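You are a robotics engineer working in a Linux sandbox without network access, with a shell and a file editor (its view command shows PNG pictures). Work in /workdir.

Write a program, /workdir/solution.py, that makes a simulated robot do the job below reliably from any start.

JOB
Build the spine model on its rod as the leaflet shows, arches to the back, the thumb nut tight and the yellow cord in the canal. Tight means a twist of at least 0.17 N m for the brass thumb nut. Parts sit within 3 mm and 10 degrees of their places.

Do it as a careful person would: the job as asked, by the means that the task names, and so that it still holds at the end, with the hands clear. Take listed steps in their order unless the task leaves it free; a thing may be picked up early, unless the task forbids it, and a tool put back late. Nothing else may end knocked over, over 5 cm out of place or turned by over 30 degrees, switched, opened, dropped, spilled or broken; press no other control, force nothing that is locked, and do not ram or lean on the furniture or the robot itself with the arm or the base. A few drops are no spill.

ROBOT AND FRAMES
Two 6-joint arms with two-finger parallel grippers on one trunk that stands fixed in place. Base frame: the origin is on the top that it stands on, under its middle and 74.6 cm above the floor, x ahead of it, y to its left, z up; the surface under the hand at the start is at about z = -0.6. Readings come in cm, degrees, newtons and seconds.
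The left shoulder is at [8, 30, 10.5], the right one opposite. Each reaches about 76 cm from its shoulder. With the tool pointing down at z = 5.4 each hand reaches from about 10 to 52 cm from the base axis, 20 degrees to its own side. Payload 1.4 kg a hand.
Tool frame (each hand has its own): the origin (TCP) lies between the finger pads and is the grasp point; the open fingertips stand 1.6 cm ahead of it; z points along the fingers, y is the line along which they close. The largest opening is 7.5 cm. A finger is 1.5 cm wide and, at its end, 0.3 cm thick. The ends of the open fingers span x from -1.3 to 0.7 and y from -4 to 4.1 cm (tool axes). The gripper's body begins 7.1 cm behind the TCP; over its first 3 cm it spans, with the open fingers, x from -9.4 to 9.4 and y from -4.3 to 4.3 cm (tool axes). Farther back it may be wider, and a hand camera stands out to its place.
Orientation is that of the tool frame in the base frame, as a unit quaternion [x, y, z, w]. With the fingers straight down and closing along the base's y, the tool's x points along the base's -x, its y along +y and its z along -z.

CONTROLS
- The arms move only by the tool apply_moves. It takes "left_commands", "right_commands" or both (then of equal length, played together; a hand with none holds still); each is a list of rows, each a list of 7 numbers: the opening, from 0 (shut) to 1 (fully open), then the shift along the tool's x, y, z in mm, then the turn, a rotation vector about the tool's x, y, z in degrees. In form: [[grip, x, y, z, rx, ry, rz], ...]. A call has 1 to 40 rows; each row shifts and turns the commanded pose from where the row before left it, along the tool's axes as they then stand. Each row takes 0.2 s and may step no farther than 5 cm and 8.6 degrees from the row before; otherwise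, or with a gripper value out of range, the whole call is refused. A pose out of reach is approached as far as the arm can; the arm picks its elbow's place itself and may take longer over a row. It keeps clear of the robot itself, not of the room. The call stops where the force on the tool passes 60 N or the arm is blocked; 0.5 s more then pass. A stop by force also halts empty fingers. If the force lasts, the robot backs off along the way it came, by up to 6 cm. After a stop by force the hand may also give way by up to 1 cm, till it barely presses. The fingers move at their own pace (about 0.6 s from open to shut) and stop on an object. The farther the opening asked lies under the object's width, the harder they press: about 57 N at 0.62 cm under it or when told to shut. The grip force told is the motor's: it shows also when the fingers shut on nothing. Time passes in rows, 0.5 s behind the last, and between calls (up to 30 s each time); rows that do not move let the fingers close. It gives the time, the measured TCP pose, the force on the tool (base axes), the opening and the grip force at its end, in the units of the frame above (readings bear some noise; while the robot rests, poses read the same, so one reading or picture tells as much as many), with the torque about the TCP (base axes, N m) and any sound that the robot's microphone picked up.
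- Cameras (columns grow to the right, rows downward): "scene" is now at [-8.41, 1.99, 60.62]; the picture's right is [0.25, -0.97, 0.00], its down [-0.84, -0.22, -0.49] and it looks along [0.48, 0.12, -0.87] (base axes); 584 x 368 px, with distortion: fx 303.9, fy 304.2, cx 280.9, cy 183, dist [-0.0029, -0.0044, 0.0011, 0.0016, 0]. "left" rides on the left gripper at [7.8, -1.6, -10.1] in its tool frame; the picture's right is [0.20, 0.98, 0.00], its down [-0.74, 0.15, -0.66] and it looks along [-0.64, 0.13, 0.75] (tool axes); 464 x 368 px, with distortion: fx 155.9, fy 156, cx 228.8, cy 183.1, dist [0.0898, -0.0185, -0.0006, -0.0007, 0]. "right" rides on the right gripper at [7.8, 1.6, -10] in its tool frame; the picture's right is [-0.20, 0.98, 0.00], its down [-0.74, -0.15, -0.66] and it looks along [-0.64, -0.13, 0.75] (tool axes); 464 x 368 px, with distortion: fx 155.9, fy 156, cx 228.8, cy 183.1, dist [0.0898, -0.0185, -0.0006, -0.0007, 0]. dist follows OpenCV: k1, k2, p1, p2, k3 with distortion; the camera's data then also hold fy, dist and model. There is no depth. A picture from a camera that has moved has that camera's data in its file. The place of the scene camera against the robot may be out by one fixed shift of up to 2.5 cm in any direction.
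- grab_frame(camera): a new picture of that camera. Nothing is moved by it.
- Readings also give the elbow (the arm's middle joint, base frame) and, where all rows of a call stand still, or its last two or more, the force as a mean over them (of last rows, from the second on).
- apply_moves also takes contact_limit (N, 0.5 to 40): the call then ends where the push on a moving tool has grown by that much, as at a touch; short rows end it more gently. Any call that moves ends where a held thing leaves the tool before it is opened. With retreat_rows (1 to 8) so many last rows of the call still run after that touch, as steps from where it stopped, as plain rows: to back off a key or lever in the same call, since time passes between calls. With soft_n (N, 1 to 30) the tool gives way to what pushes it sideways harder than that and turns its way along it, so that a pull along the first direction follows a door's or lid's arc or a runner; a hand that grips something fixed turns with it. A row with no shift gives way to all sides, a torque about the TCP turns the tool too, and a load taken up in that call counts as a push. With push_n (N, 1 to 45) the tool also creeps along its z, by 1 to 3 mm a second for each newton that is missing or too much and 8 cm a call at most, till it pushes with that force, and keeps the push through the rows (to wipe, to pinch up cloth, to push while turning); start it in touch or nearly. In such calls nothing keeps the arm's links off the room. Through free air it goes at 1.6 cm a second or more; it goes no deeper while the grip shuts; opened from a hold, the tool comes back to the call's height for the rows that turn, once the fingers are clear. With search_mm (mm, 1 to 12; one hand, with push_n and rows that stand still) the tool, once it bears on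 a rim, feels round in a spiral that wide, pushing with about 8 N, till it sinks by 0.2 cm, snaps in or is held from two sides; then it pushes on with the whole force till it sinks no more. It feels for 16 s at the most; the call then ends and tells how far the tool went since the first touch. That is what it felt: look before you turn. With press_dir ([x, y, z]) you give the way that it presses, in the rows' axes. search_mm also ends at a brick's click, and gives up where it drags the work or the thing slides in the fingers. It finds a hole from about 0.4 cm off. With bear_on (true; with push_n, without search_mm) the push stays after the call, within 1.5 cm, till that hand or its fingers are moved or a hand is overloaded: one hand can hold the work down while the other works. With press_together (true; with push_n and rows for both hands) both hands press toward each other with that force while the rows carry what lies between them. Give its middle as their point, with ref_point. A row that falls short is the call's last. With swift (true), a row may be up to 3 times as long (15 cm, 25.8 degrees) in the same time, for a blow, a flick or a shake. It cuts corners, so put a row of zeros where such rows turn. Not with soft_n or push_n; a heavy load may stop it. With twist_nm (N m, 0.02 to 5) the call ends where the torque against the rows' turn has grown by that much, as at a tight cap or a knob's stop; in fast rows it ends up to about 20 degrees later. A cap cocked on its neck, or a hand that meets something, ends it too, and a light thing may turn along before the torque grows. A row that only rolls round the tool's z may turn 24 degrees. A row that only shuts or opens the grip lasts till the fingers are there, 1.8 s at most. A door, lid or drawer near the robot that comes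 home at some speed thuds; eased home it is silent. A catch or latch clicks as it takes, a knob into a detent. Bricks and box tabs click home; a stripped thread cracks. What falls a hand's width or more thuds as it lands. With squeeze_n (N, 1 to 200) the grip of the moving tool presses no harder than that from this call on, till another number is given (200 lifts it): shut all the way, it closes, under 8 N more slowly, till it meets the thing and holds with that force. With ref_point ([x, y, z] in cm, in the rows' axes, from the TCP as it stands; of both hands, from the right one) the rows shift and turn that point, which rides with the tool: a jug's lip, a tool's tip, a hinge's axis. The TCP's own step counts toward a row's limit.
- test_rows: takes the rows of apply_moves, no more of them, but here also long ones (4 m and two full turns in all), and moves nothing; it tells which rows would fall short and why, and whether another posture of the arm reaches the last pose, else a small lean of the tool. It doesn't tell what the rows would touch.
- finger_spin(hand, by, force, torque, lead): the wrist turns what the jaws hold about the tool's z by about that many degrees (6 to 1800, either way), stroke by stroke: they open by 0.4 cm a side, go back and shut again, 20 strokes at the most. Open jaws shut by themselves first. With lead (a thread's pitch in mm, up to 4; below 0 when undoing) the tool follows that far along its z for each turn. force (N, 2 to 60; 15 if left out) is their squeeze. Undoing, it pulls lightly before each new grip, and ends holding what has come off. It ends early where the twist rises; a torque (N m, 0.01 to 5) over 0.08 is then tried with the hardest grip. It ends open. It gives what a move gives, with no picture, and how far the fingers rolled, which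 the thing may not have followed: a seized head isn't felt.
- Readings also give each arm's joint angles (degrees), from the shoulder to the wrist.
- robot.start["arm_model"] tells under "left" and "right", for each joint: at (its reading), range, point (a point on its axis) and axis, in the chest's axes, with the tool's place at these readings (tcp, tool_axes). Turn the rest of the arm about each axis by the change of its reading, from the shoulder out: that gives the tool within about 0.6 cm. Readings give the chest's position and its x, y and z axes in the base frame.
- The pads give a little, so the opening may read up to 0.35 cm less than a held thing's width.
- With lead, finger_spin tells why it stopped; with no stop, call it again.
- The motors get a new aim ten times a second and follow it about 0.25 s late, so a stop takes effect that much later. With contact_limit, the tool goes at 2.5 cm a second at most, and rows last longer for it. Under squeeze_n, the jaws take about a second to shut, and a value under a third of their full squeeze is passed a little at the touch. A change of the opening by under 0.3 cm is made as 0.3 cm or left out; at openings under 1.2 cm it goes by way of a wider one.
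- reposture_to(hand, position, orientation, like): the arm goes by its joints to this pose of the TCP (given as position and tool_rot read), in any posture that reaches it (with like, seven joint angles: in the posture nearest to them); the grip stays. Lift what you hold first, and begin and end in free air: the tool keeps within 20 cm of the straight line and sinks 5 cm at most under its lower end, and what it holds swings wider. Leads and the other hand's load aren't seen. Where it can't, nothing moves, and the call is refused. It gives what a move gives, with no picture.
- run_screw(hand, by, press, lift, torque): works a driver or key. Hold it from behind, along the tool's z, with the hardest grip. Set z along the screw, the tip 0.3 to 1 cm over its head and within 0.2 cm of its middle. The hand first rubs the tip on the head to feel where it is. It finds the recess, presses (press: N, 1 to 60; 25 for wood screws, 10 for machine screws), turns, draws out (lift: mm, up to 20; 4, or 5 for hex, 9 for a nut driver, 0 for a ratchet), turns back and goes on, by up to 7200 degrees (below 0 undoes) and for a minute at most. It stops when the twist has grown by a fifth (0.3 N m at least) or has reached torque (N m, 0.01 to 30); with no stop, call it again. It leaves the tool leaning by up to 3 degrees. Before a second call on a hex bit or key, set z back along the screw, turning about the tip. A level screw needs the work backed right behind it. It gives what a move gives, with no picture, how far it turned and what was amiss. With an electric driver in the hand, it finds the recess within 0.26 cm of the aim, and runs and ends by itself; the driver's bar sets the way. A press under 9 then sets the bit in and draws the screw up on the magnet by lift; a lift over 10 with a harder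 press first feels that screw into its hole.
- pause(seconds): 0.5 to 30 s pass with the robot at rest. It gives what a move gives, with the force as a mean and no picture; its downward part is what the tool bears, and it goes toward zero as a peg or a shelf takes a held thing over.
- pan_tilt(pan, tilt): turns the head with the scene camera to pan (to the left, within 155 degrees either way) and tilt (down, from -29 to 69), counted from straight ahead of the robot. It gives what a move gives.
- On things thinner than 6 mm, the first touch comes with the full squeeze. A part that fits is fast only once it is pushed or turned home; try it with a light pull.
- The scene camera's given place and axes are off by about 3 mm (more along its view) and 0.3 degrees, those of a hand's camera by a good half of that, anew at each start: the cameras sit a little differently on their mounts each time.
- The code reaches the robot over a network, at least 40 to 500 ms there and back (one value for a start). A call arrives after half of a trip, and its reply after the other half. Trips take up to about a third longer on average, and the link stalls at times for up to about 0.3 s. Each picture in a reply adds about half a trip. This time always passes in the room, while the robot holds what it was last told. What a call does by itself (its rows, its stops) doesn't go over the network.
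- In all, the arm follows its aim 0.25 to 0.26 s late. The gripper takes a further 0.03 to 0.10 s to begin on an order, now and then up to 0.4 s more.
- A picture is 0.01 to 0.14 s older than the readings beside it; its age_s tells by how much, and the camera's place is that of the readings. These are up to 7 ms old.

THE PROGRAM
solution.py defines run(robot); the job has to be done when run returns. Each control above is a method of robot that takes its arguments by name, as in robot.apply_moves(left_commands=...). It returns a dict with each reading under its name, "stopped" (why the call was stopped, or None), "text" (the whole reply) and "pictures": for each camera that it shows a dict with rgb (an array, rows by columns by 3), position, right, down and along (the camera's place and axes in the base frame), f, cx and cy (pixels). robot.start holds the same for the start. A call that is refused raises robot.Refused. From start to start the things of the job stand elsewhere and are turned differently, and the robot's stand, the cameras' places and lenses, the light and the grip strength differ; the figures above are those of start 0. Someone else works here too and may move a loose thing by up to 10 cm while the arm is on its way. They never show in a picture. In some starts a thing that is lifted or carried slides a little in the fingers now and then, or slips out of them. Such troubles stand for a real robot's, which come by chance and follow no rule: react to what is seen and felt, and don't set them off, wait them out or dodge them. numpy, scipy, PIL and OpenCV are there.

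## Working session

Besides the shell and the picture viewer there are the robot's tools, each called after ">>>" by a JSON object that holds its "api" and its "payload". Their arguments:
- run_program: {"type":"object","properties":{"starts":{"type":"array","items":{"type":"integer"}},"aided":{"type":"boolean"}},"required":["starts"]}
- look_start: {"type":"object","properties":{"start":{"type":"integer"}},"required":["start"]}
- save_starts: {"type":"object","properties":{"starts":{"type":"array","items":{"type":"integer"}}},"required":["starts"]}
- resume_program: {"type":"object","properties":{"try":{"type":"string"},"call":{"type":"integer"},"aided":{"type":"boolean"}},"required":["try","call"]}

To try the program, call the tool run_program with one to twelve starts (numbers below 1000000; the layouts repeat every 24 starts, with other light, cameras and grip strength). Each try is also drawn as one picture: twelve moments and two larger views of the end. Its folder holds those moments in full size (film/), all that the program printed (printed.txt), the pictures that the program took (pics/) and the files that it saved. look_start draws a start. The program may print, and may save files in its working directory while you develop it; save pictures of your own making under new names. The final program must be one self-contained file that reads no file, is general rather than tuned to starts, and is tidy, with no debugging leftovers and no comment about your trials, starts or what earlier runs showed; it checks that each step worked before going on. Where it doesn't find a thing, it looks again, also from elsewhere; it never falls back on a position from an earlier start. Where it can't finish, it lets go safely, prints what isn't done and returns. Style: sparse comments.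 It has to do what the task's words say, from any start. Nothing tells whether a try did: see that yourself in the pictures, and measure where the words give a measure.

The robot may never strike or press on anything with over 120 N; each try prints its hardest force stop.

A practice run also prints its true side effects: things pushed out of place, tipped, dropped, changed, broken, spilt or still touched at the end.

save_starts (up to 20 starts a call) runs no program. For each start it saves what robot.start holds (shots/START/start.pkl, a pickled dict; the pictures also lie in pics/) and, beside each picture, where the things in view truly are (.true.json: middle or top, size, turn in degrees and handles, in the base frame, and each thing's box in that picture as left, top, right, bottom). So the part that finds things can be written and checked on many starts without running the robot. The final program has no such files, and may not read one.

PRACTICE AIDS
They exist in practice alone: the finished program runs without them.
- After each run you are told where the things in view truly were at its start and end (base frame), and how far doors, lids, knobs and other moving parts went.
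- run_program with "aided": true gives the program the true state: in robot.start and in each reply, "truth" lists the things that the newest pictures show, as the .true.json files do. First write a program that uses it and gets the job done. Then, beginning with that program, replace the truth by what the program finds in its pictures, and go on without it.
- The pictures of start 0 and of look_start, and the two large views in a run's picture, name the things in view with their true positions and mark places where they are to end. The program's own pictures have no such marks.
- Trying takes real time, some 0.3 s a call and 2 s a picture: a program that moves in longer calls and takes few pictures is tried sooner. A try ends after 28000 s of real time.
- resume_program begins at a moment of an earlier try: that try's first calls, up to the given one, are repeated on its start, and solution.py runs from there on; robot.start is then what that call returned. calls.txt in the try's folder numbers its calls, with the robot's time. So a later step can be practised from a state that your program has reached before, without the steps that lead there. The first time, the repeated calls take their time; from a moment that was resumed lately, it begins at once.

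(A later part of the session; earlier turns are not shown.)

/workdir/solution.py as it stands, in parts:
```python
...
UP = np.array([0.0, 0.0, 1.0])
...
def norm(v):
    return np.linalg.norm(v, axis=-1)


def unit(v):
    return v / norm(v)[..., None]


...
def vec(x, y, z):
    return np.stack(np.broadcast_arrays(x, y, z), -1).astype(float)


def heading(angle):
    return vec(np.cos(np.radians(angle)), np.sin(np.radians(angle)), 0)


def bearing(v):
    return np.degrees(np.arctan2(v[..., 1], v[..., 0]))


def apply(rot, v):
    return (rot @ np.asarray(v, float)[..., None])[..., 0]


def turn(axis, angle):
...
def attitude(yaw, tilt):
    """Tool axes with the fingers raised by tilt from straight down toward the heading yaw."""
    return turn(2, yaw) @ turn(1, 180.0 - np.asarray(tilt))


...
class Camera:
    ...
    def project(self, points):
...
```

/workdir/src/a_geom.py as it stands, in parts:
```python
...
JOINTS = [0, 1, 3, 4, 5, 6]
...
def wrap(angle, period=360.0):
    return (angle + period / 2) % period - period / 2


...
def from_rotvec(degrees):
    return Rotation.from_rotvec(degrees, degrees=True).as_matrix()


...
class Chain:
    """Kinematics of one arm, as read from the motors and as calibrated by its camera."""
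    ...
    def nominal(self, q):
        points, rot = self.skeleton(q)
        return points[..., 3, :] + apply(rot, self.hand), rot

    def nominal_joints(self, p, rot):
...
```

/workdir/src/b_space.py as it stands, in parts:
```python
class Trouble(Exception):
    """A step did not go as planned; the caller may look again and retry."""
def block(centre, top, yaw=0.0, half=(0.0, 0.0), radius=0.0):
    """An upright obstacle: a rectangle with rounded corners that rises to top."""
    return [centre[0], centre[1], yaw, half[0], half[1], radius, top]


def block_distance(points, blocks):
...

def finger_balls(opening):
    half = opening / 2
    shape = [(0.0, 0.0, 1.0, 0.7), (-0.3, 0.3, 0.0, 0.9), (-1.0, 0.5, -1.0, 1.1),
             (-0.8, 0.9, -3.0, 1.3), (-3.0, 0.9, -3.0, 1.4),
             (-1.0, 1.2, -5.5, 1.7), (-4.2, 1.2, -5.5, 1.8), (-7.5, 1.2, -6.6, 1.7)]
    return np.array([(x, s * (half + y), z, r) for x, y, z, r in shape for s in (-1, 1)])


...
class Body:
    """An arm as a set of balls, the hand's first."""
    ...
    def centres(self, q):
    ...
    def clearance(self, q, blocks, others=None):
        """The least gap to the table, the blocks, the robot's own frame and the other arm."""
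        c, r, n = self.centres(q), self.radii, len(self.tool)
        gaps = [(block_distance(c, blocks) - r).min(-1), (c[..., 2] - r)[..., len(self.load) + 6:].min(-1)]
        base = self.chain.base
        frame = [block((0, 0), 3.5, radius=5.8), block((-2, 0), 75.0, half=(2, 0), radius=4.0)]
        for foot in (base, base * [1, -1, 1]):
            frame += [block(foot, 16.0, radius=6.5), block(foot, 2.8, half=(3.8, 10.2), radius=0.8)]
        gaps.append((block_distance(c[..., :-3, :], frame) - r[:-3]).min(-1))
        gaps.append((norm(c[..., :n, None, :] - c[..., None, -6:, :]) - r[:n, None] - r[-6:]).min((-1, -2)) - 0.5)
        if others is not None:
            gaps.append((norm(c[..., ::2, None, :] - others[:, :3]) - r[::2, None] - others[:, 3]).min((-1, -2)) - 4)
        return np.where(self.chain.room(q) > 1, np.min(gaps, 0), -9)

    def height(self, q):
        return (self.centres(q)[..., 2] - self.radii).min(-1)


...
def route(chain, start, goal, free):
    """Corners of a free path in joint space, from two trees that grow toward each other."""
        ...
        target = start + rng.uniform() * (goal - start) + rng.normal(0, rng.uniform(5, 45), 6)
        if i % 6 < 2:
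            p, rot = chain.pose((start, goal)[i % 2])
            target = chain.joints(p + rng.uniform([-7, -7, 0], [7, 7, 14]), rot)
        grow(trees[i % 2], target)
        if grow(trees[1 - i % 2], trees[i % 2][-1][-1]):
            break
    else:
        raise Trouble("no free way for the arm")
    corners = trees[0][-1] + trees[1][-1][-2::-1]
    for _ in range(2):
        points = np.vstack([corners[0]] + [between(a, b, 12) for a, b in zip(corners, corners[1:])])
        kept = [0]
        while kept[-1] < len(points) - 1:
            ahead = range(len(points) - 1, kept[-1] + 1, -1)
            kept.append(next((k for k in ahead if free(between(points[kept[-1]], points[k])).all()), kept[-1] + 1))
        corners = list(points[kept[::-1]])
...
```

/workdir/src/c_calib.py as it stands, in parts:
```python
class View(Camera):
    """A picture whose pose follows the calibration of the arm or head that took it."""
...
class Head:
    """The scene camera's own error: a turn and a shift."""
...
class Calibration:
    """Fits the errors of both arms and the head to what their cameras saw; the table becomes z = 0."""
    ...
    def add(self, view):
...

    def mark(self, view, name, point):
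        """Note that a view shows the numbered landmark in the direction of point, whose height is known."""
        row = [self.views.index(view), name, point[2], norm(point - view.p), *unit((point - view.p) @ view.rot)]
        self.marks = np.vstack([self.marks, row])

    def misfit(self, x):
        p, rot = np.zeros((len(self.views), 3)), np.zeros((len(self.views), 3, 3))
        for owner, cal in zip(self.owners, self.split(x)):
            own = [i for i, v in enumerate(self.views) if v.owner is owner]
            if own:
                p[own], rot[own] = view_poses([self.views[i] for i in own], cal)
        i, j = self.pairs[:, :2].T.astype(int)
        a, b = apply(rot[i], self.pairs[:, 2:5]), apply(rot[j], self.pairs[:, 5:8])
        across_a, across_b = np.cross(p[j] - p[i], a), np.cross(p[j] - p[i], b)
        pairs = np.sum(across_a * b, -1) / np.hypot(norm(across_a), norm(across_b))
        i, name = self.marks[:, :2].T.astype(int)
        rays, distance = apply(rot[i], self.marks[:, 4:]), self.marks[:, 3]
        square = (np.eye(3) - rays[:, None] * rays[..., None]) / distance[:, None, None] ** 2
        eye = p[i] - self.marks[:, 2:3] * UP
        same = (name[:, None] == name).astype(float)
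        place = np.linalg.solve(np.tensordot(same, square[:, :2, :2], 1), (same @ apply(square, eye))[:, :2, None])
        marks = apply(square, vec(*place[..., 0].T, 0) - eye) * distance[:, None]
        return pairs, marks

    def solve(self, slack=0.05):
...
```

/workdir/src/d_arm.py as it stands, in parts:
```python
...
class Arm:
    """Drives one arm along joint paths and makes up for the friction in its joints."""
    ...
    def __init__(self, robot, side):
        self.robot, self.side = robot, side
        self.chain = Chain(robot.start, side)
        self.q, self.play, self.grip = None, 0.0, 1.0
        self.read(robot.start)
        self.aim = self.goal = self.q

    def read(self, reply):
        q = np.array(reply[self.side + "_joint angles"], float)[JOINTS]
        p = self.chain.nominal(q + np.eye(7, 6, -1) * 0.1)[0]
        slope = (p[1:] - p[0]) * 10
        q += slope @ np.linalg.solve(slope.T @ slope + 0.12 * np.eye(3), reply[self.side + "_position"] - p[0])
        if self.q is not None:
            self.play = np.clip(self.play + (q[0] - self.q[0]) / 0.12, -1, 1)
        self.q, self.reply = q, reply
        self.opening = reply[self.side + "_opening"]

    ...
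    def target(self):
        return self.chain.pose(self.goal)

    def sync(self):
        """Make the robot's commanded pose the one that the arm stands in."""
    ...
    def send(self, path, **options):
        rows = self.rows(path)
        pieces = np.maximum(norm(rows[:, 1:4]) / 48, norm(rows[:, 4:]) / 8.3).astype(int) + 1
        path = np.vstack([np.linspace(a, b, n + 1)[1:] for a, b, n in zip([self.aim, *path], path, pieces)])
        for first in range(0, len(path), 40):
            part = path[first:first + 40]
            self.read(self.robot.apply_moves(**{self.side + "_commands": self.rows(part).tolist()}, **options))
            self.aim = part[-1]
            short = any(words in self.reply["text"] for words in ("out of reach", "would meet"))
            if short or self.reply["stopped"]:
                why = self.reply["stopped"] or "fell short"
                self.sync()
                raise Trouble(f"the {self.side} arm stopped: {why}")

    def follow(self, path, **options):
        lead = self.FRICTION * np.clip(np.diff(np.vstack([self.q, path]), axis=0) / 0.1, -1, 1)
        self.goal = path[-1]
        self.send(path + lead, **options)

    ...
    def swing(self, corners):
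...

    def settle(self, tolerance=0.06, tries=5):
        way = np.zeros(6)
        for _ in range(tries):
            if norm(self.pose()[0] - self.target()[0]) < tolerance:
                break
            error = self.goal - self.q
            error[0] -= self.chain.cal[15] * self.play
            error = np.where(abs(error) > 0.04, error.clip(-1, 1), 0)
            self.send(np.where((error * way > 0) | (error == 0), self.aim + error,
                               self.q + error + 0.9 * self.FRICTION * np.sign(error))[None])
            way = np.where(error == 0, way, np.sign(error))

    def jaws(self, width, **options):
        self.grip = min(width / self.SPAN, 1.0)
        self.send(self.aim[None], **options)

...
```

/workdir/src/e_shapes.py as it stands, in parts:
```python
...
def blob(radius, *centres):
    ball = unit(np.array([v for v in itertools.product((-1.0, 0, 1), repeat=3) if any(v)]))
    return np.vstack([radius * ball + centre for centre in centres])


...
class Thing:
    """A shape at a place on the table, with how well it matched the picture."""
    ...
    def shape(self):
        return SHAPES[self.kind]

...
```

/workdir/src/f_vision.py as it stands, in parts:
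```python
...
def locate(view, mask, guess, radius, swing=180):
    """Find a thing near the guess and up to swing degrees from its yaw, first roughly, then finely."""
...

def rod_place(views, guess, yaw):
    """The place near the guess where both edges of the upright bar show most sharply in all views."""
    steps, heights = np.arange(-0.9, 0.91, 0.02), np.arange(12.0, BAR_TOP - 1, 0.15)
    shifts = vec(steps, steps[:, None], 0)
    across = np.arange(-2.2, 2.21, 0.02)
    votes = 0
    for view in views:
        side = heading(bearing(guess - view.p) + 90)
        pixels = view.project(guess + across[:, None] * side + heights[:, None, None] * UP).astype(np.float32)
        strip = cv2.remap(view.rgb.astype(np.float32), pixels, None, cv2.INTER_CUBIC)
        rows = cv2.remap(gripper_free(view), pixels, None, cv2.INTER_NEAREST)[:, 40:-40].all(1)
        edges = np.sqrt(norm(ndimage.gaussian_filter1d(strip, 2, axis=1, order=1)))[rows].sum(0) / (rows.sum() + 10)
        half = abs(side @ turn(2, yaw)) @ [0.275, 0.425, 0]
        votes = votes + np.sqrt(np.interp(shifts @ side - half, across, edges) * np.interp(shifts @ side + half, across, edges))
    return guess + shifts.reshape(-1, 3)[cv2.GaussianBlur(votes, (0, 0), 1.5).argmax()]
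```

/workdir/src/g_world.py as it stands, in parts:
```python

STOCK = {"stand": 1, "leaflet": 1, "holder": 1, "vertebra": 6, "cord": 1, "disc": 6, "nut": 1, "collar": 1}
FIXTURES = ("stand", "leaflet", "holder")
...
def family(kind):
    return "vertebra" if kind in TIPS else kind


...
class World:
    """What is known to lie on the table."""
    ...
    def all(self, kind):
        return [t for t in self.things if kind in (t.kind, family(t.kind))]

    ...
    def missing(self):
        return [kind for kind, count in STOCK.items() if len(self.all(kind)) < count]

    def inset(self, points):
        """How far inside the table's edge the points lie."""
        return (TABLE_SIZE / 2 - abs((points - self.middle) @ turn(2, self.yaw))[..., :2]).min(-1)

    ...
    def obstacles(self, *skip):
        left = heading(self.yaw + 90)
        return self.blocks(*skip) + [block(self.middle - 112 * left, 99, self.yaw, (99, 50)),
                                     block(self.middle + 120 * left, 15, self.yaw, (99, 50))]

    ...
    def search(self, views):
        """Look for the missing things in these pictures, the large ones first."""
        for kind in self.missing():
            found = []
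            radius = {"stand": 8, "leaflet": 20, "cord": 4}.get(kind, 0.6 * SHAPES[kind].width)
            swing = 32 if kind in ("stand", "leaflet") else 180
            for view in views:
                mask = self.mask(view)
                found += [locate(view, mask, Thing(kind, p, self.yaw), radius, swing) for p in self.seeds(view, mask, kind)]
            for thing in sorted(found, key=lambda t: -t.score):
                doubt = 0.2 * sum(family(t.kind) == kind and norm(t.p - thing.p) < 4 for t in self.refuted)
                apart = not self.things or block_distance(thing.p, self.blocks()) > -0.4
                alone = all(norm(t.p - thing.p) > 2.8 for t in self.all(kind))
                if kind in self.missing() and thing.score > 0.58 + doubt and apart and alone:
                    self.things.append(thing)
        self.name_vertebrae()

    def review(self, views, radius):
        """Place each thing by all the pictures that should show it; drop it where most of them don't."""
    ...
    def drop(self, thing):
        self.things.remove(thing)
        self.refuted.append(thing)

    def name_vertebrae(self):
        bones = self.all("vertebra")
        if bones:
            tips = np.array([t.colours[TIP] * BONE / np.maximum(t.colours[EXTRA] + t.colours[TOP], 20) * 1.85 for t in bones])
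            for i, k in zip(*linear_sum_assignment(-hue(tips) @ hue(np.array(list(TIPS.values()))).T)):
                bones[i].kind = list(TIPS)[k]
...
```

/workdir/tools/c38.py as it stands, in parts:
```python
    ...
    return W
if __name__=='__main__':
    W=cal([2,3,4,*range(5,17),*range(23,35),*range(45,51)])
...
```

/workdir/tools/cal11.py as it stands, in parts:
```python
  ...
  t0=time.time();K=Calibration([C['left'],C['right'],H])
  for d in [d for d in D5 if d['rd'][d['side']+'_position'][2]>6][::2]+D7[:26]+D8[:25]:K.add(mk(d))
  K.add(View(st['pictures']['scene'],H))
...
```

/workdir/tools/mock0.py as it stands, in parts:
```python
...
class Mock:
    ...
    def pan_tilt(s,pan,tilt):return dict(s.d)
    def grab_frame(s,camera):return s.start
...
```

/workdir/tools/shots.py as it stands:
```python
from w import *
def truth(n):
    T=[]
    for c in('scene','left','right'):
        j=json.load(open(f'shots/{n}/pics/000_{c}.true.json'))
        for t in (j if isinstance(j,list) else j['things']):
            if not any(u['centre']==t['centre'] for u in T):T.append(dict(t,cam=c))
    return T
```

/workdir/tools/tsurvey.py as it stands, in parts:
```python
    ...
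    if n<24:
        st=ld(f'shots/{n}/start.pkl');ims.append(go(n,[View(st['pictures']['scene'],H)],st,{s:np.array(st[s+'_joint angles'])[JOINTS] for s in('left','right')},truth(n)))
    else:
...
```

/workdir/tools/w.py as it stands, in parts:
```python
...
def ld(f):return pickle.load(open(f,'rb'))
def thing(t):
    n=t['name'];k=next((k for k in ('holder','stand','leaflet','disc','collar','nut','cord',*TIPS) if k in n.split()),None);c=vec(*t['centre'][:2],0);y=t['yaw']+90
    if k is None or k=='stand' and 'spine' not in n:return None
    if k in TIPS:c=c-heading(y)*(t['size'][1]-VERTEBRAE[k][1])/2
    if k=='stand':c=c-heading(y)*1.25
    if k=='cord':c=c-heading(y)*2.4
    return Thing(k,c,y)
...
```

View /workdir/v/a.png

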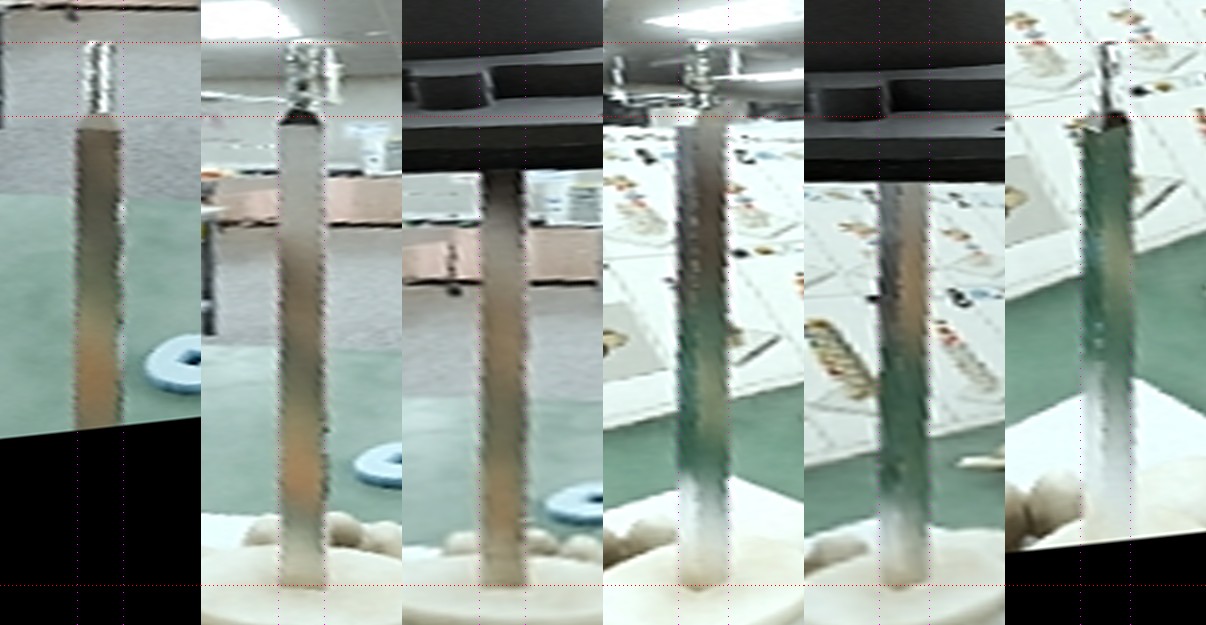

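```bash
cd /workdir
python3 - <<'E'
p='src/b_space.py';s=open(p).read()
s=s.replace('''        base = self.chain.base
        frame = [block((0, 0), 3.5, radius=5.8), block((-2, 0), 75.0, half=(2, 0), radius=4.0)]
        for foot in (base, base * [1, -1, 1]):
            frame += [block(foot, 16.0, radius=6.5), block(foot, 2.8, half=(3.8, 10.2), radius=0.8)]
        gaps.append((block_distance(c[..., :-3, :], frame) - r[:-3]).min(-1))
''','''        gaps.append((block_distance(c[..., :-3, :], frame_blocks(self.chain)) - r[:-3]).min(-1))
''').replace('''def finger_balls(''','''def frame_blocks(chain, pole=75.0):
    frame = [block((0, 0), 3.5, radius=5.8), block((-2, 0), pole, half=(2, 0), radius=4.0)]
    for foot in (chain.base, chain.base * [1, -1, 1]):
        frame += [block(foot, 16.0, radius=6.5), block(foot, 2.6, half=(3.8, 10.2), radius=0.6)]
    return frame


def finger_balls(''')
open(p,'w').write(s)
p='src/d_arm.py';s=open(p).read()
a=s.index("    def settle(");b=s.index("    def jaws")
s=s[:a]+'''    def shift(self, by, step=1.5):
        self.line(self.target()[0] + by, step=step)

    def lower(self, p, rot):
        """Come down to a pose, with a stop just above it to take out the error."""
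        self.line(p + UP, rot)
        self.line(p + np.clip(p + UP - self.pose()[0], -0.6, 0.6), step=0.6)

    def hover(self, point, rot, offset, tolerance):
        """Bring the tool's point offset onto point, repeating one approach from above till it lands well."""
        for _ in range(5):
            path = self.chain.joints(point - rot @ offset + self.bias + np.outer([1.5, 0.8, 0.3, 0], UP), rot)
            path[0] -= [0.5, 0, 0, 0, 0.8, 0.8]
            self.follow(path)
            error = point - self.carried(offset)
            self.bias = np.clip(self.bias + 0.8 * error, -0.7, 0.7)
            if norm(error * [1, 1, 0.4]) < tolerance:
                break

    def carried(self, offset):
        p, rot = self.pose()
        return p + rot @ offset

'''+s[b:]
s=s.replace("        self.aim = self.goal = self.q\n\n    def read","        self.aim = self.goal = self.q\n        self.bias = np.zeros(3)\n\n    def read")
open(p,'w').write(s)
p='src/f_vision.py';s=open(p).read()
s=s.replace("def rod_place(views, guess, yaw):","def rod_place(views, guess, yaw, low=12.0):").replace("np.arange(12.0, BAR_TOP - 1, 0.15)","np.arange(low, BAR_TOP - 0.8, 0.15)")
open(p,'w').write(s)
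p='src/g_world.py';s=open(p).read()
s=''.join(l for l in s.splitlines(True) if 'DEBUG' not in l)
open(p,'w').write(s)
E
cat > src/h_rig.py <<'E'


PARK = np.array([0.0, -35, 90, 20, 90, 0])


class Rig:
    """Both arms and the cameras: moves through free air and keeps the world up to date."""

    def __init__(self, robot):
        self.robot, self.head = robot, Head()
        self.arms = [Arm(robot, side) for side in ("left", "right")]
        self.calibration = Calibration([arm.chain for arm in self.arms] + [self.head])
        self.world = self.held = None
        self.failed = []
        self.rng = np.random.default_rng(1)

    def balls(self, arm, q):
        body = Body(arm.chain, Arm.SPAN)
        return np.c_[body.centres(q), body.radii]

    def other(self, arm):
        return self.arms[arm is self.arms[0]]

    def gaps(self, arm, q, blocks, opening=Arm.SPAN):
        """Clearance at each posture, with the other arm parked."""
        gaps, possible = np.full(q.shape[:-1], -9.0), arm.chain.room(q) > 2
        if possible.any():
            gaps[possible] = Body(arm.chain, opening).clearance(q[possible], blocks, self.balls(self.other(arm), PARK))
        return gaps

    def mistrust(self, arm, q):
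        return sum(8.0 * (abs(q - bad).max(-1) < 14) for owner, bad in self.failed if owner is arm)

    def travel(self, arm, goal):
        other = self.other(arm)
        if goal is not PARK:
            self.park(other)
        arm.sync()
        load = self.held.balls() if self.held and self.held.grip.arm is arm else None
        body, others = Body(arm.chain, max(arm.opening, arm.grip * Arm.SPAN), load), self.balls(other, other.q)
        blocks = [b for b in self.world.obstacles() if b[-1] > 2.7]
        ends = np.array([arm.goal, goal])

        def gap(q):
            return np.minimum(body.clearance(q, blocks, others), body.height(q) - 2.0)

        def free(q):
            return gap(q) > np.minimum(margin, (at_ends + margin / 30 * abs(q[:, None] - ends).max(-1)).min(-1))

        at_ends = gap(ends) - 0.3
        for margin in (2.5, 1.0):
            corners = route(arm.chain, *ends, free)
            if corners:
                return arm.swing(corners)
        raise Trouble("no free way for the arm")

    def park(self, arm):
        if abs(arm.q - PARK).max() > 3:
            self.travel(arm, PARK)

    def fold(self, arm):
        """Draw the hand in over its own base and raise it, before anything is known of the table."""
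        arm.sync()
        yaw = bearing(arm.pose()[0] - arm.chain.base)
        near = arm.chain.base * [1, 1, 0] + 20 * heading(yaw)
        arm.swing([arm.chain.joints(near + z * UP, attitude(yaw, tilt)) for z, tilt in ((16, 0), (32, 55))] + [PARK])

    def masked(self, view, arms):
        balls = np.vstack([self.balls(arm, arm.q) for arm in arms])
        view.robot = frame_blocks(arms[0].chain, 12.0), balls * [1, 1, 1, 1.25]
        return view

    def scene(self, pan=None):
        if pan is not None:
            self.robot.pan_tilt(pan=pan, tilt=58)
        return self.masked(View(self.robot.grab_frame(camera="scene")["pictures"]["scene"], self.head), self.arms)

    def shot(self, arm, q):
        if not self.held:
            arm.grip = 1.0
        self.travel(arm, q)
        return self.masked(arm.view(), [self.other(arm)])

    def tour(self, arm, postures):
        views, left = [], list(postures)
        while left:
            try:
                views.append(self.shot(arm, left.pop(int(abs(left - arm.q).max(1).argmin()))))
            except Trouble as trouble:
                print(f"A view is left out: {trouble}")
        return views

    def lookouts(self, arm, low, high):
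        """Random free postures: bearing toward the other arm, reach, height, turn, tilt and lean."""
        way, reach, z, yaw, tilt, lean = self.rng.uniform(low, high, (500, 6)).T
        way = -arm.chain.mirror * way
        p = arm.chain.base * [1, 1, 0] + heading(way) * reach[:, None] + np.outer(z, UP)
        q = arm.chain.joints(p, attitude(way + yaw, tilt) @ turn(0, lean))
        return q[(self.gaps(arm, q, self.world.obstacles()) > 5) & (Body(arm.chain, Arm.SPAN).height(q) > 9)]

    def survey(self):
        for arm in self.arms:
            self.fold(arm)
        views = [self.scene(pan) for pan in (40, -40, 0)]
        self.world = World(views[-1])
        self.world.search(views)
        if not self.world.all("stand"):
            raise Trouble("the stand is not in sight")
        return views

    def dance(self, arm, count):
        """Pictures from postures that differ as much as they can."""
        q = self.lookouts(arm, (-20, 20, 11, -75, -10, -20), (65, 45, 26, 75, 50, 20))
        chosen = [q[0]]
        while len(chosen) < count:
            chosen.append(q[norm((q[:, None] - chosen) * [1, 1, 1, 1, 1, 0.5]).min(1).argmax()])
        return self.tour(arm, chosen)

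    def calibrate(self, views, radii):
        for view in views:
            self.calibration.add(view)
        error = self.calibration.solve()
        for radius in radii:
            self.calibration.mark(self.world.review(self.calibration.views, radius))
            error = self.calibration.solve()
        return error

    def hidden(self, eyes, points):
        """Whether something tall stands between the eyes and the points."""
        blocks = [b for b in self.world.blocks() + frame_blocks(self.arms[0].chain) if b[-1] > 2.7]
        return np.min([block_distance(points + t * (eyes - points), blocks) for t in np.linspace(0, 1, 12)], 0) < 1

    def eye(self, arm):
        return np.array([7.8, -1.6 * arm.chain.mirror, -10.05])

    def look(self, arm, thing, near):
        """A close picture of the thing, as steep as may be, from a posture like near."""
        grid = np.meshgrid(np.arange(0, 360, 15), (-15, 0, 15, 30, 45, 60), (14, 28), (17, 20, 25, 32))
        yaw, tilt, slant, distance = (a.ravel() for a in grid)
        rot = attitude(yaw, tilt)
        rays = apply(rot, turn(1, -slant) @ UP)
        eyes = thing.p + UP - rays * distance[:, None]
        q = arm.chain.joints(eyes - rot @ self.eye(arm), rot)
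        good = ((self.gaps(arm, q, self.world.obstacles()) > 1.8) & (Body(arm.chain, Arm.SPAN).height(q) > 3.6)
                & (rays[:, 2] < -0.4))
        cost = (distance / rays[:, 2] ** 2 + 0.2 * abs(q - near).max(1) + 40 * self.hidden(eyes, thing.p + UP)
                + 3 * self.mistrust(arm, q))
        if not good.any():
            raise Trouble(f"no view of the {thing.kind}")
        return self.shot(arm, q[good][cost[good].argmin()])

    def explore(self, kinds):
        """Look with the hands at the least seen parts of the table till these kinds are complete."""
        cells = vec(np.arange(-40, 41, 4), np.arange(-60, 61, 4)[:, None], 1).reshape(-1, 3)
        cells = cells @ turn(2, self.world.yaw).T + self.world.middle
        for arm in self.arms:
            self.park(arm)
        view, unseen = self.scene(), np.ones(len(cells))
        for _ in range(10):
            self.world.search([view])
            if not set(kinds) & set(self.world.missing()):
                return
            mask = cv2.erode(self.world.mask(view, *self.world.parts()), np.ones((13, 13)), borderValue=0)
            shown = cv2.remap(mask, view.project(cells)[None].astype(np.float32), None, cv2.INTER_NEAREST)[0]
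            unseen *= 1 - 0.92 * shown * (unit(view.p - cells)[:, 2] > 0.45)
            options = []
            for arm in self.arms:
                q = self.lookouts(arm, (-110, 15, 14, -90, -20, 0), (110, 52, 30, 90, 40, 0))[:80]
                p, rot = arm.chain.pose(q)
                eyes = (p + rot @ self.eye(arm))[:, None]
                rays = unit(cells - eyes)
                seen = (rays @ rot @ [-0.42, 0, 0.91] > 0.88) & (rays[..., 2] < -0.55) & ~self.hidden(eyes, cells)
                options += zip(seen @ unseen, itertools.repeat(arm), q)
            view = self.shot(*max(options, key=lambda option: option[0])[1:])
        self.world.search([view])
E
cat > src/i_plan.py <<'E'


RISE = 4.5
KNOB = 1.4
YAWS = np.arange(0.0, 360, 15)


class Grip:
    """A way to hold a kind of part: the arm, its heading against the part's, and its tilt."""

    def __init__(self, arm, kind, twist, tilt, lift=0.0):
        self.arm, self.kind, self.twist, self.tilt = arm, kind, twist, tilt
        self.width = 3.1 if twist == 90 else SHAPES[kind].width
        self.opening = self.width + 1.3
        self.lift = lift + {"vertebra": np.interp(tilt, (45, 55), (0.6, 1.25)), "cord": 0.55, "nut": 0.3}.get(family(kind), 0.17)

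    def pose(self, p, yaw):
        rot = attitude(yaw + self.twist, self.tilt)
        pad = vec(0.7 * np.clip(self.tilt / 45, -1, 1), 0, 1.5)
        if self.kind == "cord":
            p, pad = p - KNOB * heading(yaw), vec(0, 0, 0.8)
        tips = np.dot([1.6, 0.7, 0], abs(heading(self.tilt)))
        return p - apply(rot, pad) * [1, 1, 0] + (self.lift + tips) * UP, rot

    def joints(self, p, yaw):
        return self.arm.chain.joints(*self.pose(p, yaw))


class Held:
    """A part in the fingers, with its origin and its axes in the tool frame."""

    def __init__(self, thing, grip):
        p, rot = grip.arm.pose()
        self.thing, self.grip = thing, grip
        self.offset, self.axes = rot.T @ (thing.p - p) * [1, 0, 1], rot.T @ turn(2, thing.yaw)

    def balls(self):
        points = self.thing.shape.points
        rim = points[np.unique((points @ blob(1, 0).T).argmax(0))]
        return np.c_[rim @ self.axes.T + self.offset, np.full(len(rim), 0.3)]

    def firm(self):
        return -0.6 < self.grip.arm.opening - self.grip.width < 0.4


class Handler(Rig):
    """Picks parts up and passes them over the table until the building arm can take them the right way."""

    builder = None

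    def effort(self, thing, grip, p, yaw):
        """How awkward the grip is on the thing if it lies at p, turned by yaw; infinite where it won't do."""
        arm = grip.arm
        q, above = grip.joints(p, yaw), grip.joints(p + RISE * UP, yaw)
        room = np.minimum(arm.chain.room(q), arm.chain.room(above))
        gaps = self.gaps(arm, q, self.world.obstacles(thing, *self.beneath(thing)), grip.opening)
        effort = (4 * np.maximum(1.2 - gaps, 0) + 0.3 * np.maximum(10 - room, 0) + ((q[..., 4] - 90) / 40) ** 2
                  + (q[..., 5] / 90) ** 2 + (norm(p - arm.chain.base) / 50) ** 4 + self.mistrust(arm, q))
        return np.where((gaps > 0.05) & (room > 2.5), effort, np.inf)

    def beneath(self, thing):
        """The parts that the cord rests on or against."""
        if thing.kind != "cord" or thing not in self.world.things:
            return []
        line = thing.p + np.outer(np.arange(-2, 7, 0.5), heading(thing.yaw))
        return [t for t in self.world.parts() if t is not thing and block_distance(line, t.blocks()).min() < 0.5]

    def final_grips(self, kind):
        ways = {"vertebra": [(0, 55)], "cord": [(180, -20), (180, -8)]}.get(family(kind), [(0, 50)])
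        return [Grip(self.builder, kind, *way) for way in ways]

    def free_spots(self, thing):
        """Places on the table, and for each of YAWS how crowded the thing would lie there."""
        blocks = self.world.blocks(thing) + frame_blocks(self.builder.chain)
        spots = vec(np.arange(10, 60, 3.5), np.arange(-49, 50, 3.5)[:, None], 0).reshape(-1, 3)
        spots = spots[(self.world.inset(spots) > 10) & (block_distance(spots, blocks) > 3.5)][:, None]
        points = thing.shape.points
        outline = points[(points @ heading(YAWS[::2]).T).argmax(0)] * [1, 1, 0]
        gaps = block_distance(spots[:, None] + outline @ turn(2, -YAWS), blocks).min(-1)
        return spots, np.where(gaps > 1.5, np.maximum(4.5 - gaps, 0) + norm(spots - thing.p) / 40, np.inf)

    def plan(self, thing, direct=True):
        """The next grip on the thing, the turn of it that looks alike, and where to set it down if it must be."""
        copies = 360 // (thing.shape.period or 15)
        alike = np.arange(copies) * 360 / copies
        finals = self.final_grips(thing.kind)
        efforts = np.array([self.effort(thing, grip, thing.p, thing.yaw + alike) for grip in finals])
        if direct and efforts.min() < 7 and not self.beneath(thing):
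            k, i = np.unravel_index(efforts.argmin(), efforts.shape)
            return finals[k], alike[i], None
        spots, crowding = self.free_spots(thing)
        rest = np.min([self.effort(thing, grip, spots, YAWS) for grip in finals], 0)
        rest = np.where(rest < 6, 2 * rest, np.inf)
        keep = np.union1d(np.r_[(rest + crowding).argmin(0), (rest + crowding).min(1).argsort()[:36:3]],
                          np.arange(0, len(spots), len(spots) // 12 + 1))
        spots, crowding, rest = spots[keep], crowding[keep], rest[keep]
        twists = {1: (0, 180), 2: (0, 90)}.get(copies, (0,))
        lift = 0.5 * bool(self.beneath(thing))
        grips = [Grip(arm, thing.kind, twist, tilt, lift) for arm in self.arms for twist in twists for tilt in (-20, 0, 25, 50)]
        reach = np.array([self.effort(thing, grip, spots, YAWS) + abs(grip.tilt) / 40 for grip in grips])
        for _ in range(3):
            rest = np.tile(rest.reshape(len(spots), copies, -1).min(1), copies)
            onward = reach + crowding + rest
            rest = np.minimum(rest, 12 + (reach + onward.min((1, 2), keepdims=True)).min(0))
        efforts = np.array([self.effort(thing, grip, thing.p, thing.yaw + alike) for grip in grips])
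        efforts = 2 * efforts + onward.min((1, 2))[:, None]
        if np.isinf(efforts.min()):
            return None
        k, i = np.unravel_index(efforts.argmin(), efforts.shape)
        spot, yaw = np.unravel_index(onward[k].argmin(), rest.shape)
        return grips[k], alike[i], (spots[spot, 0], YAWS[yaw])

    def inspect(self, thing, grip, alike):
        """Take a close look at a part; tell whether the grip still suits it."""
        view = self.look(grip.arm, thing, grip.joints(thing.p + RISE * UP, thing.yaw + alike))
        mask = self.world.mask(view, *self.world.parts())
        found = locate(view, mask, thing, 2.5, 25)
        if found.score < 0.7:
            found = locate(view, mask, thing, 4)
        if found.score < 0.55:
            self.world.drop(thing)
            self.world.search([view])
            return False
        same = norm(found.p - thing.p) < 1.2 and abs(found.yaw - thing.yaw) < 20
        thing.p, thing.yaw, thing.colours = found.p, found.yaw, found.colours
        self.world.name_vertebrae()
        return same and thing.kind == grip.kind and np.isfinite(self.effort(thing, grip, thing.p, np.array([thing.yaw + alike]))[0])

    def pick(self, thing, grip):
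        arm = grip.arm
        arm.grip = min(grip.opening / Arm.SPAN, 1)
        self.travel(arm, grip.joints(thing.p + RISE * UP, thing.yaw))
        arm.lower(*grip.pose(thing.p, thing.yaw))
        arm.jaws(0, squeeze_n=25 if thing.kind == "cord" else 45)
        held = Held(thing, grip)
        if not held.firm():
            raise Trouble(f"the fingers missed the {thing.kind}")
        self.held = held
        self.world.things.remove(thing)
        arm.shift((RISE + 0.3) * UP)

    def put(self, p, yaw):
        held, arm = self.held, self.held.grip.arm
        rot = attitude(yaw + held.grip.twist, held.grip.tilt)
        down = p - rot @ held.offset + 0.05 * UP
        self.travel(arm, arm.chain.joints(down + RISE * UP, rot))
        arm.lower(down, rot)
        self.release(arm.carried(held.offset) * [1, 1, 0], yaw)
        arm.shift(RISE * UP)

    def release(self, p, yaw, play=1.3):
        held, arm = self.held, self.held.grip.arm
        if arm.opening < held.grip.width / 2:
            raise Trouble(f"the {held.thing.kind} slipped out")
        held.thing.p, held.thing.yaw = p, yaw
        self.world.things.append(held.thing)
        self.held = None
        arm.jaws(arm.opening + play)

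    def put_aside(self):
        thing, grip = self.held.thing, self.held.grip
        spots, crowding = self.free_spots(thing)
        efforts = self.effort(thing, grip, spots, YAWS) + crowding
        spot, yaw = np.unravel_index(efforts.argmin(), efforts.shape)
        self.put(*((spots[spot, 0], YAWS[yaw]) if np.isfinite(efforts.min()) else (thing.p, thing.yaw)))

    def next_move(self, kind):
        """The part to handle next on the way to holding one of this kind, and the plan for it."""
        parts, stand = self.world.parts(), self.world.all("stand")[0]
        wanted = sorted((t for t in parts if t.kind == kind), key=lambda t: norm(t.p - self.builder.chain.base) + norm(t.p - stand.p))
        choices = [(t, False) for t in parts if self.beneath(t)] + [(t, True) for t in wanted]
        for thing in wanted:
            choices += [(t, False) for t in sorted(parts, key=lambda t: norm(t.p - thing.p))[1:] if norm(t.p - thing.p) < 16]
        for thing, direct in choices:
            plan = self.plan(thing, direct)
            if plan:
                return thing, *plan
        raise Trouble(f"no way to take the {kind}" if wanted else f"the {kind} is not in sight")

    def fetch(self, kind):
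        for _ in range(10):
            unsure = kind in TIPS and "vertebra" in self.world.missing()
            if unsure or not any(t.kind == kind for t in self.world.parts()):
                self.explore([family(kind)])
            thing, grip, alike, spot = self.next_move(kind)
            if self.inspect(thing, grip, alike):
                thing.yaw += alike
                self.pick(thing, grip)
                if spot is None:
                    return
                self.put(*spot)
        raise Trouble(f"the {kind} does not come to hand")
E
cat > src/j_job.py <<'E'


ORDER = [kind for colour in TIPS for kind in ("disc", colour)] + ["collar", "nut"]
THREAD_TOP = 26.3
PROBES = [(0, 0), (1, 0), (-1, 0), (0, 1), (0, -1), (2, 0), (-2, 0), (1, 1), (-1, -1), (1, -1), (-1, 1)]


class Builder(Handler):
    """Builds the spine."""

    top = SACRUM_TOP

    @property
    def stand(self):
        return self.world.all("stand")[0]

    def prepare(self):
        views = self.survey()
        self.builder = min(self.arms, key=lambda arm: norm(arm.chain.base - self.stand.p + 12 * heading(self.stand.yaw)))
        views += self.dance(self.other(self.builder), 7) + self.dance(self.builder, 8)
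        self.calibrate(views, (4.5, 3))
        self.world.search(views)
        self.find_rod(calibrate=True)
        if set(self.world.missing()) - set(FIXTURES):
            self.explore(set(STOCK) - set(FIXTURES))

    def find_rod(self, calibrate=False):
        arm, stand = self.builder, self.stand
        side = bearing(stand.p - arm.chain.base) - 35 * arm.chain.mirror
        yaw, tilt, back, z = np.array([(stand.yaw, 25, 10, 15), (stand.yaw, 52, 7, 19), (stand.yaw, 52, 7, 29),
                                       (side, 45, 8, 28), (side, 30, 10, 17)]).T
        q = arm.chain.joints(stand.p - heading(yaw) * back[:, None] + np.outer(z, UP), attitude(yaw, tilt))
        views = self.tour(arm, q[self.gaps(arm, q, self.world.obstacles()) > 1.5])
        if calibrate:
            self.calibrate(views, (1.5,))
            self.world.review(self.calibration.views, 1.0)
        if len(views) > 1 and self.top < 20:
            stand.p = rod_place(views, stand.p, stand.yaw, max(self.top + 1, 14))

    def upright(self, z):
        """The tool's axes with the held part at height z; low down, the gripper leans clear of the rod."""
        return attitude(self.stand.yaw, np.interp(z, (15, 21), (55, self.held.grip.tilt)))

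    def thread(self):
        """Feel for the pin with the held part's hole."""
        arm, held = self.builder, self.held
        small = held.thing.kind in ("collar", "nut")
        rot = self.upright(ROD_TOP)
        self.travel(arm, arm.chain.joints(self.stand.p + (ROD_TOP + 2.5) * UP - rot @ held.offset, rot))
        short = 0.05 * unit((self.stand.p - arm.chain.base) * [1, 1, 0])
        for probe in PROBES[:11 if small else 7]:
            point = self.stand.p - short + turn(2, self.stand.yaw) @ vec(*probe, 0) * (0.18 if small else 0.35)
            arm.hover(point + (ROD_TOP + 0.4) * UP, rot, held.offset, 0.06 if small else 0.1)
            start = arm.carried(held.offset)[2]
            arm.shift((ROD_TOP - 0.9 - start) * UP, step=0.3)
            if arm.carried(held.offset)[2] < ROD_TOP - 0.55:
                return
            arm.shift(1.3 * UP)
        raise Trouble(f"the {held.thing.kind} does not find the rod")

    def slide(self, seat):
        """Guide the held part down the rod in stages; give the height at which it came to rest."""
        arm, offset = self.builder, self.held.offset
        p, rot = arm.target()
        point = p + rot @ offset
        z = arm.carried(offset)[2]
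        lag = point[2] - z
        while z > seat:
            z = max(seat, z - (3 if z > BAR_TOP else 6))
            rot = self.upright(z)
            arm.line(vec(*point[:2], z + lag) - rot @ offset, rot, step=0.9)
            if arm.carried(offset)[2] > z + 0.9:
                raise Trouble(f"the {self.held.thing.kind} sticks on the rod")
        return arm.carried(offset)[2]

    def mount(self, kind):
        self.fetch(kind)
        self.thread()
        self.slide(THREAD_TOP - 0.3 if kind == "nut" else self.top - 0.15)
        self.release(self.stand.p + self.top * UP, self.stand.yaw)
        self.top += SHAPES[kind].height
        self.builder.shift(UP - 5 * heading(self.stand.yaw))

    def tighten(self):
        """Turn the nut clockwise, stroke by stroke, until it resists."""
        arm, grip = self.builder, Grip(self.builder, "nut", 0, 45, 0.15)
        nut = self.world.all("nut")[0]
        yaws = bearing(nut.p - arm.chain.base) + np.arange(48, -49, -6)
        path = grip.joints(nut.p, yaws)
        stack = [t for t in self.world.things if t.p[2] > 20]
        path = path[self.gaps(arm, path, self.world.obstacles(self.stand, *stack), grip.opening) > 1]
        arm.grip = grip.opening / Arm.SPAN
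        p, rot = arm.chain.pose(path[0])
        self.travel(arm, arm.chain.joints(p - 4 * rot[:, 2], rot))
        arm.line(p, rot)
        for _ in range(30):
            arm.jaws(0, squeeze_n=40)
            try:
                arm.follow(path[1:], twist_nm=0.25)
            except Trouble as trouble:
                if "torque" not in str(trouble):
                    raise
                break
            arm.jaws(grip.opening)
            arm.sync()
            arm.follow(path[-2::-1])
        else:
            raise Trouble("the nut does not get tight")
        arm.jaws(grip.opening)
        arm.shift(-4 * arm.pose()[1][:, 2])

    def lay_cord(self):
        self.fetch("cord")
        arm, held = self.builder, self.held
        seat = self.world.all("collar")[0].p + CANAL * heading(self.stand.yaw)
        flange, along = held.offset + held.axes @ (1.2 * UP), held.axes @ turn(1, CORD_SLOPE)[:, 0]
        twists = np.r_[-120:-54:5, 55:121:5]
        rot = attitude(self.stand.yaw + twists, np.degrees(np.arctan2(along[0], along[2])))
        low, high = (arm.chain.joints(seat + z * UP - rot @ flange, rot) for z in (0, 10))
        stack = [t for t in self.world.things if t.p[2] > 22]
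        merit = np.min([arm.chain.room(low), arm.chain.room(high), np.full(len(low), 15),
                        8 * self.gaps(arm, low, self.world.obstacles(self.stand, *stack), 2.5)], 0) - abs(abs(twists) - 85) / 8
        rot = rot[merit.argmax()]
        self.travel(arm, high[merit.argmax()])
        arm.hover(seat + 8 * UP, rot, flange, 0.12)
        for z in (6, 3.5, 1, -0.1):
            error = seat - arm.carried(flange)
            arm.shift(error * [0.7, 0.7, 1] + z * UP, step=0.6)
            if arm.carried(flange)[2] > seat[2] + z + 0.9:
                raise Trouble("the cord sticks in the canal")
        self.release(seat, self.stand.yaw, 0.7)
        arm.shift(3 * UP - 3 * rot[:, 2], step=0.8)

    def recover(self):
        """Get the hands clear after a step went wrong, and set down what they still hold."""
        for arm in self.arms:
            if abs(arm.q - PARK).max() < 3:
                continue
            self.failed.append((arm, arm.q))
            arm.sync()
            if self.held and arm.opening < self.held.grip.width / 2:
                self.held = None
            p, rot = arm.pose()
            at_rod = norm((p - self.stand.p)[:2]) < 4.5
            if not self.held:
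                arm.jaws(arm.opening + 1.2)
            if at_rod and self.held:
                arm.shift(max(ROD_TOP + 1.5 - (self.held.balls()[:, :3] @ rot[2]).min() - p[2], 0) * UP, step=0.9)
            elif at_rod:
                arm.shift(UP - 5 * unit(rot[:, 2] * [1, 1, 0]))
            elif p[2] < 6:
                arm.shift((7 - p[2]) * UP)
        if self.held:
            self.put_aside()

    def attempt(self, step, *arguments):
        for left in range(5, -1, -1):
            try:
                if left < 5:
                    self.recover()
                return step(*arguments)
            except Trouble as trouble:
                if not left:
                    raise
                print(f"Trying again: {trouble}")


def run(robot):
    job = Builder(robot)
    job.prepare()
    for kind in ORDER:
        job.attempt(job.mount, kind)
    job.attempt(job.tighten)
    job.attempt(job.lay_cord)
    job.park(job.builder)
E
python3 - <<'E'
p='/workdir/src/b_space.py';s=open(p).read()
s=s.replace('''        raise Trouble("no free way for the arm")''','''        return None''')
open(p,'w').write(s)
p='/workdir/src/c_calib.py';s=open(p).read()
a=s.index("    def mark(");b=s.index("    def misfit")
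s=s[:a]+'''    def mark(self, sightings):
        """Take the tops of well seen parts, whose heights are known, as landmarks."""
        rows = []
        for name, seen in enumerate(sightings):
            for view, thing in seen:
                ray = thing.p + thing.shape.height * UP - view.p
                if thing.score > 0.65 and thing.kind in (*TIPS, "disc", "collar", "nut"):
                    rows.append([self.views.index(view), name, thing.shape.height, norm(ray), *unit(ray @ view.rot)])
        self.marks = np.reshape(rows, (-1, 7))

'''+s[b:]
open(p,'w').write(s)
E
cat > mk.sh <<'E'
#!/bin/sh
cd /workdir; cat src/[a-w]_*.py "$@" > solution.py; python3 -c "import ast;ast.parse(open('solution.py').read())"
E
mv e*.py src/x_exp.py old/; python3 - <<'E'
import sys;sys.path.insert(0,'/workdir/tools')
from shots import *
for n in range(24):
    T=list(filter(None,map(thing,truth(n))));k=[family(t.kind) for t in T];print(n,{a:b-k.count(a) for a,b in STOCK.items() if k.count(a)!=b},end='; ')
E
```

```text
0 {'stand': 1, 'leaflet': 1}; 1 {'stand': 1, 'holder': 1}; 2 {'stand': 1, 'holder': 1}; 3 {'stand': 1, 'leaflet': 1}; 4 {'leaflet': 1, 'holder': 1}; 5 {'stand': 1, 'leaflet': 1}; 6 {'stand': 1, 'leaflet': 1}; 7 {'disc': 1, 'collar': 1}; 8 {'stand': 1, 'leaflet': 1}; 9 {'stand': 1, 'leaflet': 1}; 10 {'stand': 1, 'leaflet': 1}; 11 {'stand': 1, 'disc': 1}; 12 {'leaflet': 1, 'holder': 1}; 13 {'stand': 1, 'leaflet': 1}; 14 {'leaflet': 1, 'holder': 1}; 15 {'stand': 1, 'holder': 1}; 16 {'leaflet': 1, 'vertebra': 1}; 17 {'stand': 1, 'leaflet': 1}; 18 {'leaflet': 1, 'collar': 1}; 19 {'stand': 1, 'leaflet': 1}; 20 {'leaflet': 1, 'holder': 1}; 21 {'leaflet': 1, 'holder': 1}; 22 {'stand': 1, 'leaflet': 1}; 23 {'stand': 1, 'leaflet': 1}; 
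```

```bash
cd /workdir && cat > tools/layouts.py <<'E'
import sys;sys.path.insert(0,'tools')
from shots import *
L={};H=Head();H.cal[5]=.6
for n in range(24):
    st=ld(f'shots/{n}/start.pkl');v=View(st['pictures']['scene'],H);C={s:Chain(st,s) for s in('left','right')}
    v.robot=frame_blocks(C['left'],12),np.vstack([np.c_[Body(C[s],7.5).centres(np.array(st[s+'_joint angles'])[JOINTS]),Body(C[s],7.5).radii] for s in C])
    W=World(v);W.search([v]);T=[t for t in map(thing,truth(n)) if t and W.inset(t.p)>-3]
    sh=np.median([min((u.p-t.p for u in W.all('disc')),key=norm) for t in T if t.kind=='disc'],0)
    for k in FIXTURES:
        if not any(t.kind==k for t in T) and W.all(k):u=W.all(k)[0];T.append(Thing(k,u.p-sh,u.yaw))
    L[n]=(W.middle-sh,W.yaw,[(t.kind,t.p,wrap(t.yaw)) for t in T]);k=[family(t.kind) for t in T];print(n,{a:b-k.count(a) for a,b in STOCK.items() if k.count(a)!=b} or '',end='; ')
pickle.dump(L,open('v/layouts.pkl','wb'))
E
python3 tools/layouts.py
cat > tools/mock.py <<'E'
import sys;sys.path.insert(0,'tools')
import w;from w import *
class Mock:
    class Refused(Exception):pass
    def __init__(s,st):
        s.start=st;s.ch={k:Chain(st,k) for k in('left','right')};s.d=dict(st);s.d['text']='';s.q={k:np.array(st[k+'_joint angles'],float)[JOINTS] for k in s.ch};s.P={k:s.ch[k].nominal(s.q[k]) for k in s.ch};s.calls=0;s.width=0;s.tw=0
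    def out(s,k):
        a=s.ch[k].nominal_joints(*s.P[k]);q=s.q[k]=np.clip(s.q[k],a-Arm.FRICTION,a+Arm.FRICTION);s.d[k+'_joint angles']=np.insert(q,2,0);s.d[k+'_position']=s.ch[k].nominal(q)[0];return dict(s.d)
    def apply_moves(s,**kw):
        for k in s.ch:
            for r in kw.get(k+'_commands',[]):
                assert norm(r[1:4])<50 and norm(r[4:])<8.6 and 0<=r[0]<=1,r
                p,R=s.P[k];s.P[k]=p+R@r[1:4]/10,R@from_rotvec(r[4:]);s.d[k+'_opening']=r[0]*7.5 or s.width;s.d['clock']+=.2;s.out(k)
        s.d['clock']+=.8;s.calls+=1;s.tw+='twist_nm' in kw;return dict(s.d,stopped='the torque grew' if 'twist_nm' in kw and s.tw>=10 else None)
    def reposture_to(s,hand,position,orientation):s.P[hand]=np.array(position),Rotation.from_quat(orientation).as_matrix();s.d['clock']+=.8;s.calls+=1;return s.out(hand)
    def pan_tilt(s,pan,tilt):return dict(s.d)
    def grab_frame(s,camera):return s.start
def same(view,mask,t,*a):return Thing(t.kind,t.p,t.yaw,.9,t.shape.colours)
w.locate=same;w.rod_place=lambda v,p,*a:(LOG.append(f'rod{len(v)}'),p)[1];World.search=World.review=World.name_vertebrae=lambda *a:[]
LOG=[]
class B(Builder):
    def survey(s):
        for a in s.arms:s.fold(a)
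        W=s.world=World.__new__(World);W.middle,W.yaw,T=s.layout;W.things=[Thing(*t) for t in T];W.refuted=[]
        for k in W.missing():
            if k not in FIXTURES:
                k=next(c for c in TIPS if not W.all(c)) if k=='vertebra' else k;s.builder=s.arms[0];t=Thing(k,vec(20,-10,0));sp,c=s.free_spots(t);t.p=sp[c[:,0].argmin(),0];W.things.append(t)
        return []
    def calibrate(s,*a):return 0
    def explore(s,k):pass
    def pick(s,t,g):s.robot.width=g.width;LOG.append(f'{t.kind[:2]}{g.arm.side[0].upper()}{g.tilt}' if (g.twist,g.tilt) not in((0,50),(0,55)) or g.arm is not s.builder else '.');super().pick(t,g)
    def recover(s):raise RuntimeError
def one(n,layout=None):
    m=Mock(ld(f'shots/{n%24}/start.pkl'));job=B(m);job.layout=layout or ld('v/layouts.pkl')[n];LOG.clear();t0=time.time()
    try:
        job.prepare()
        for k in ORDER:
            try:job.mount(k)
            except Trouble as e:
                LOG.append(f'<<{k}: {e}>>');job.held=None;job.world.things=[t for t in job.world.things if t.kind!=k or k=='disc'];job.world.things.append(Thing(k,job.stand.p+job.top*UP,job.stand.yaw));job.top+=SHAPES[k].height
        m.width=2.3;job.tighten();job.lay_cord();job.park(job.builder)
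    except Trouble as e:LOG.append(f'<<{e}>>')
    print(n,job.builder.side[0],round(m.d['clock']),m.calls,round(time.time()-t0),' '.join(LOG).replace(' .','.'),flush=True);return job
if __name__=='__main__':
    for n in map(int,sys.argv[1:]):one(n)
E
export OMP_NUM_THREADS=1 OPENBLAS_NUM_THREADS=1; python3 tools/mock.py 11 0
```

```text
0 ; 1 {'holder': 1}; 2 ; 3 ; 4 ; 5 ; 6 ; 7 {'disc': 1, 'collar': 1}; 8 ; 9 ; 10 ; 11 {'disc': 1}; 12 ; 13 {'stand': 1}; 14 {'holder': 1}; 15 ; 16 {'vertebra': 1}; 17 ; 18 {'collar': 1}; 19 {'leaflet': 1}; 20 {'holder': 1}; 21 ; 22 ; 23 {'leaflet': 1}; 11 r 860 474 13 rod5 diR0. reL0. diR0. orL0.. yeL0. diR0.. diR25. blL0.. puR0... <<out of the arm's reach>>
0 l 877 504 12 rod5 diL0. reL0.. orL0 orL0.. yeL25 yeL0. diL0. grL0.. blL0. diR50. puL0 puL0... <<out of the arm's reach>>
```

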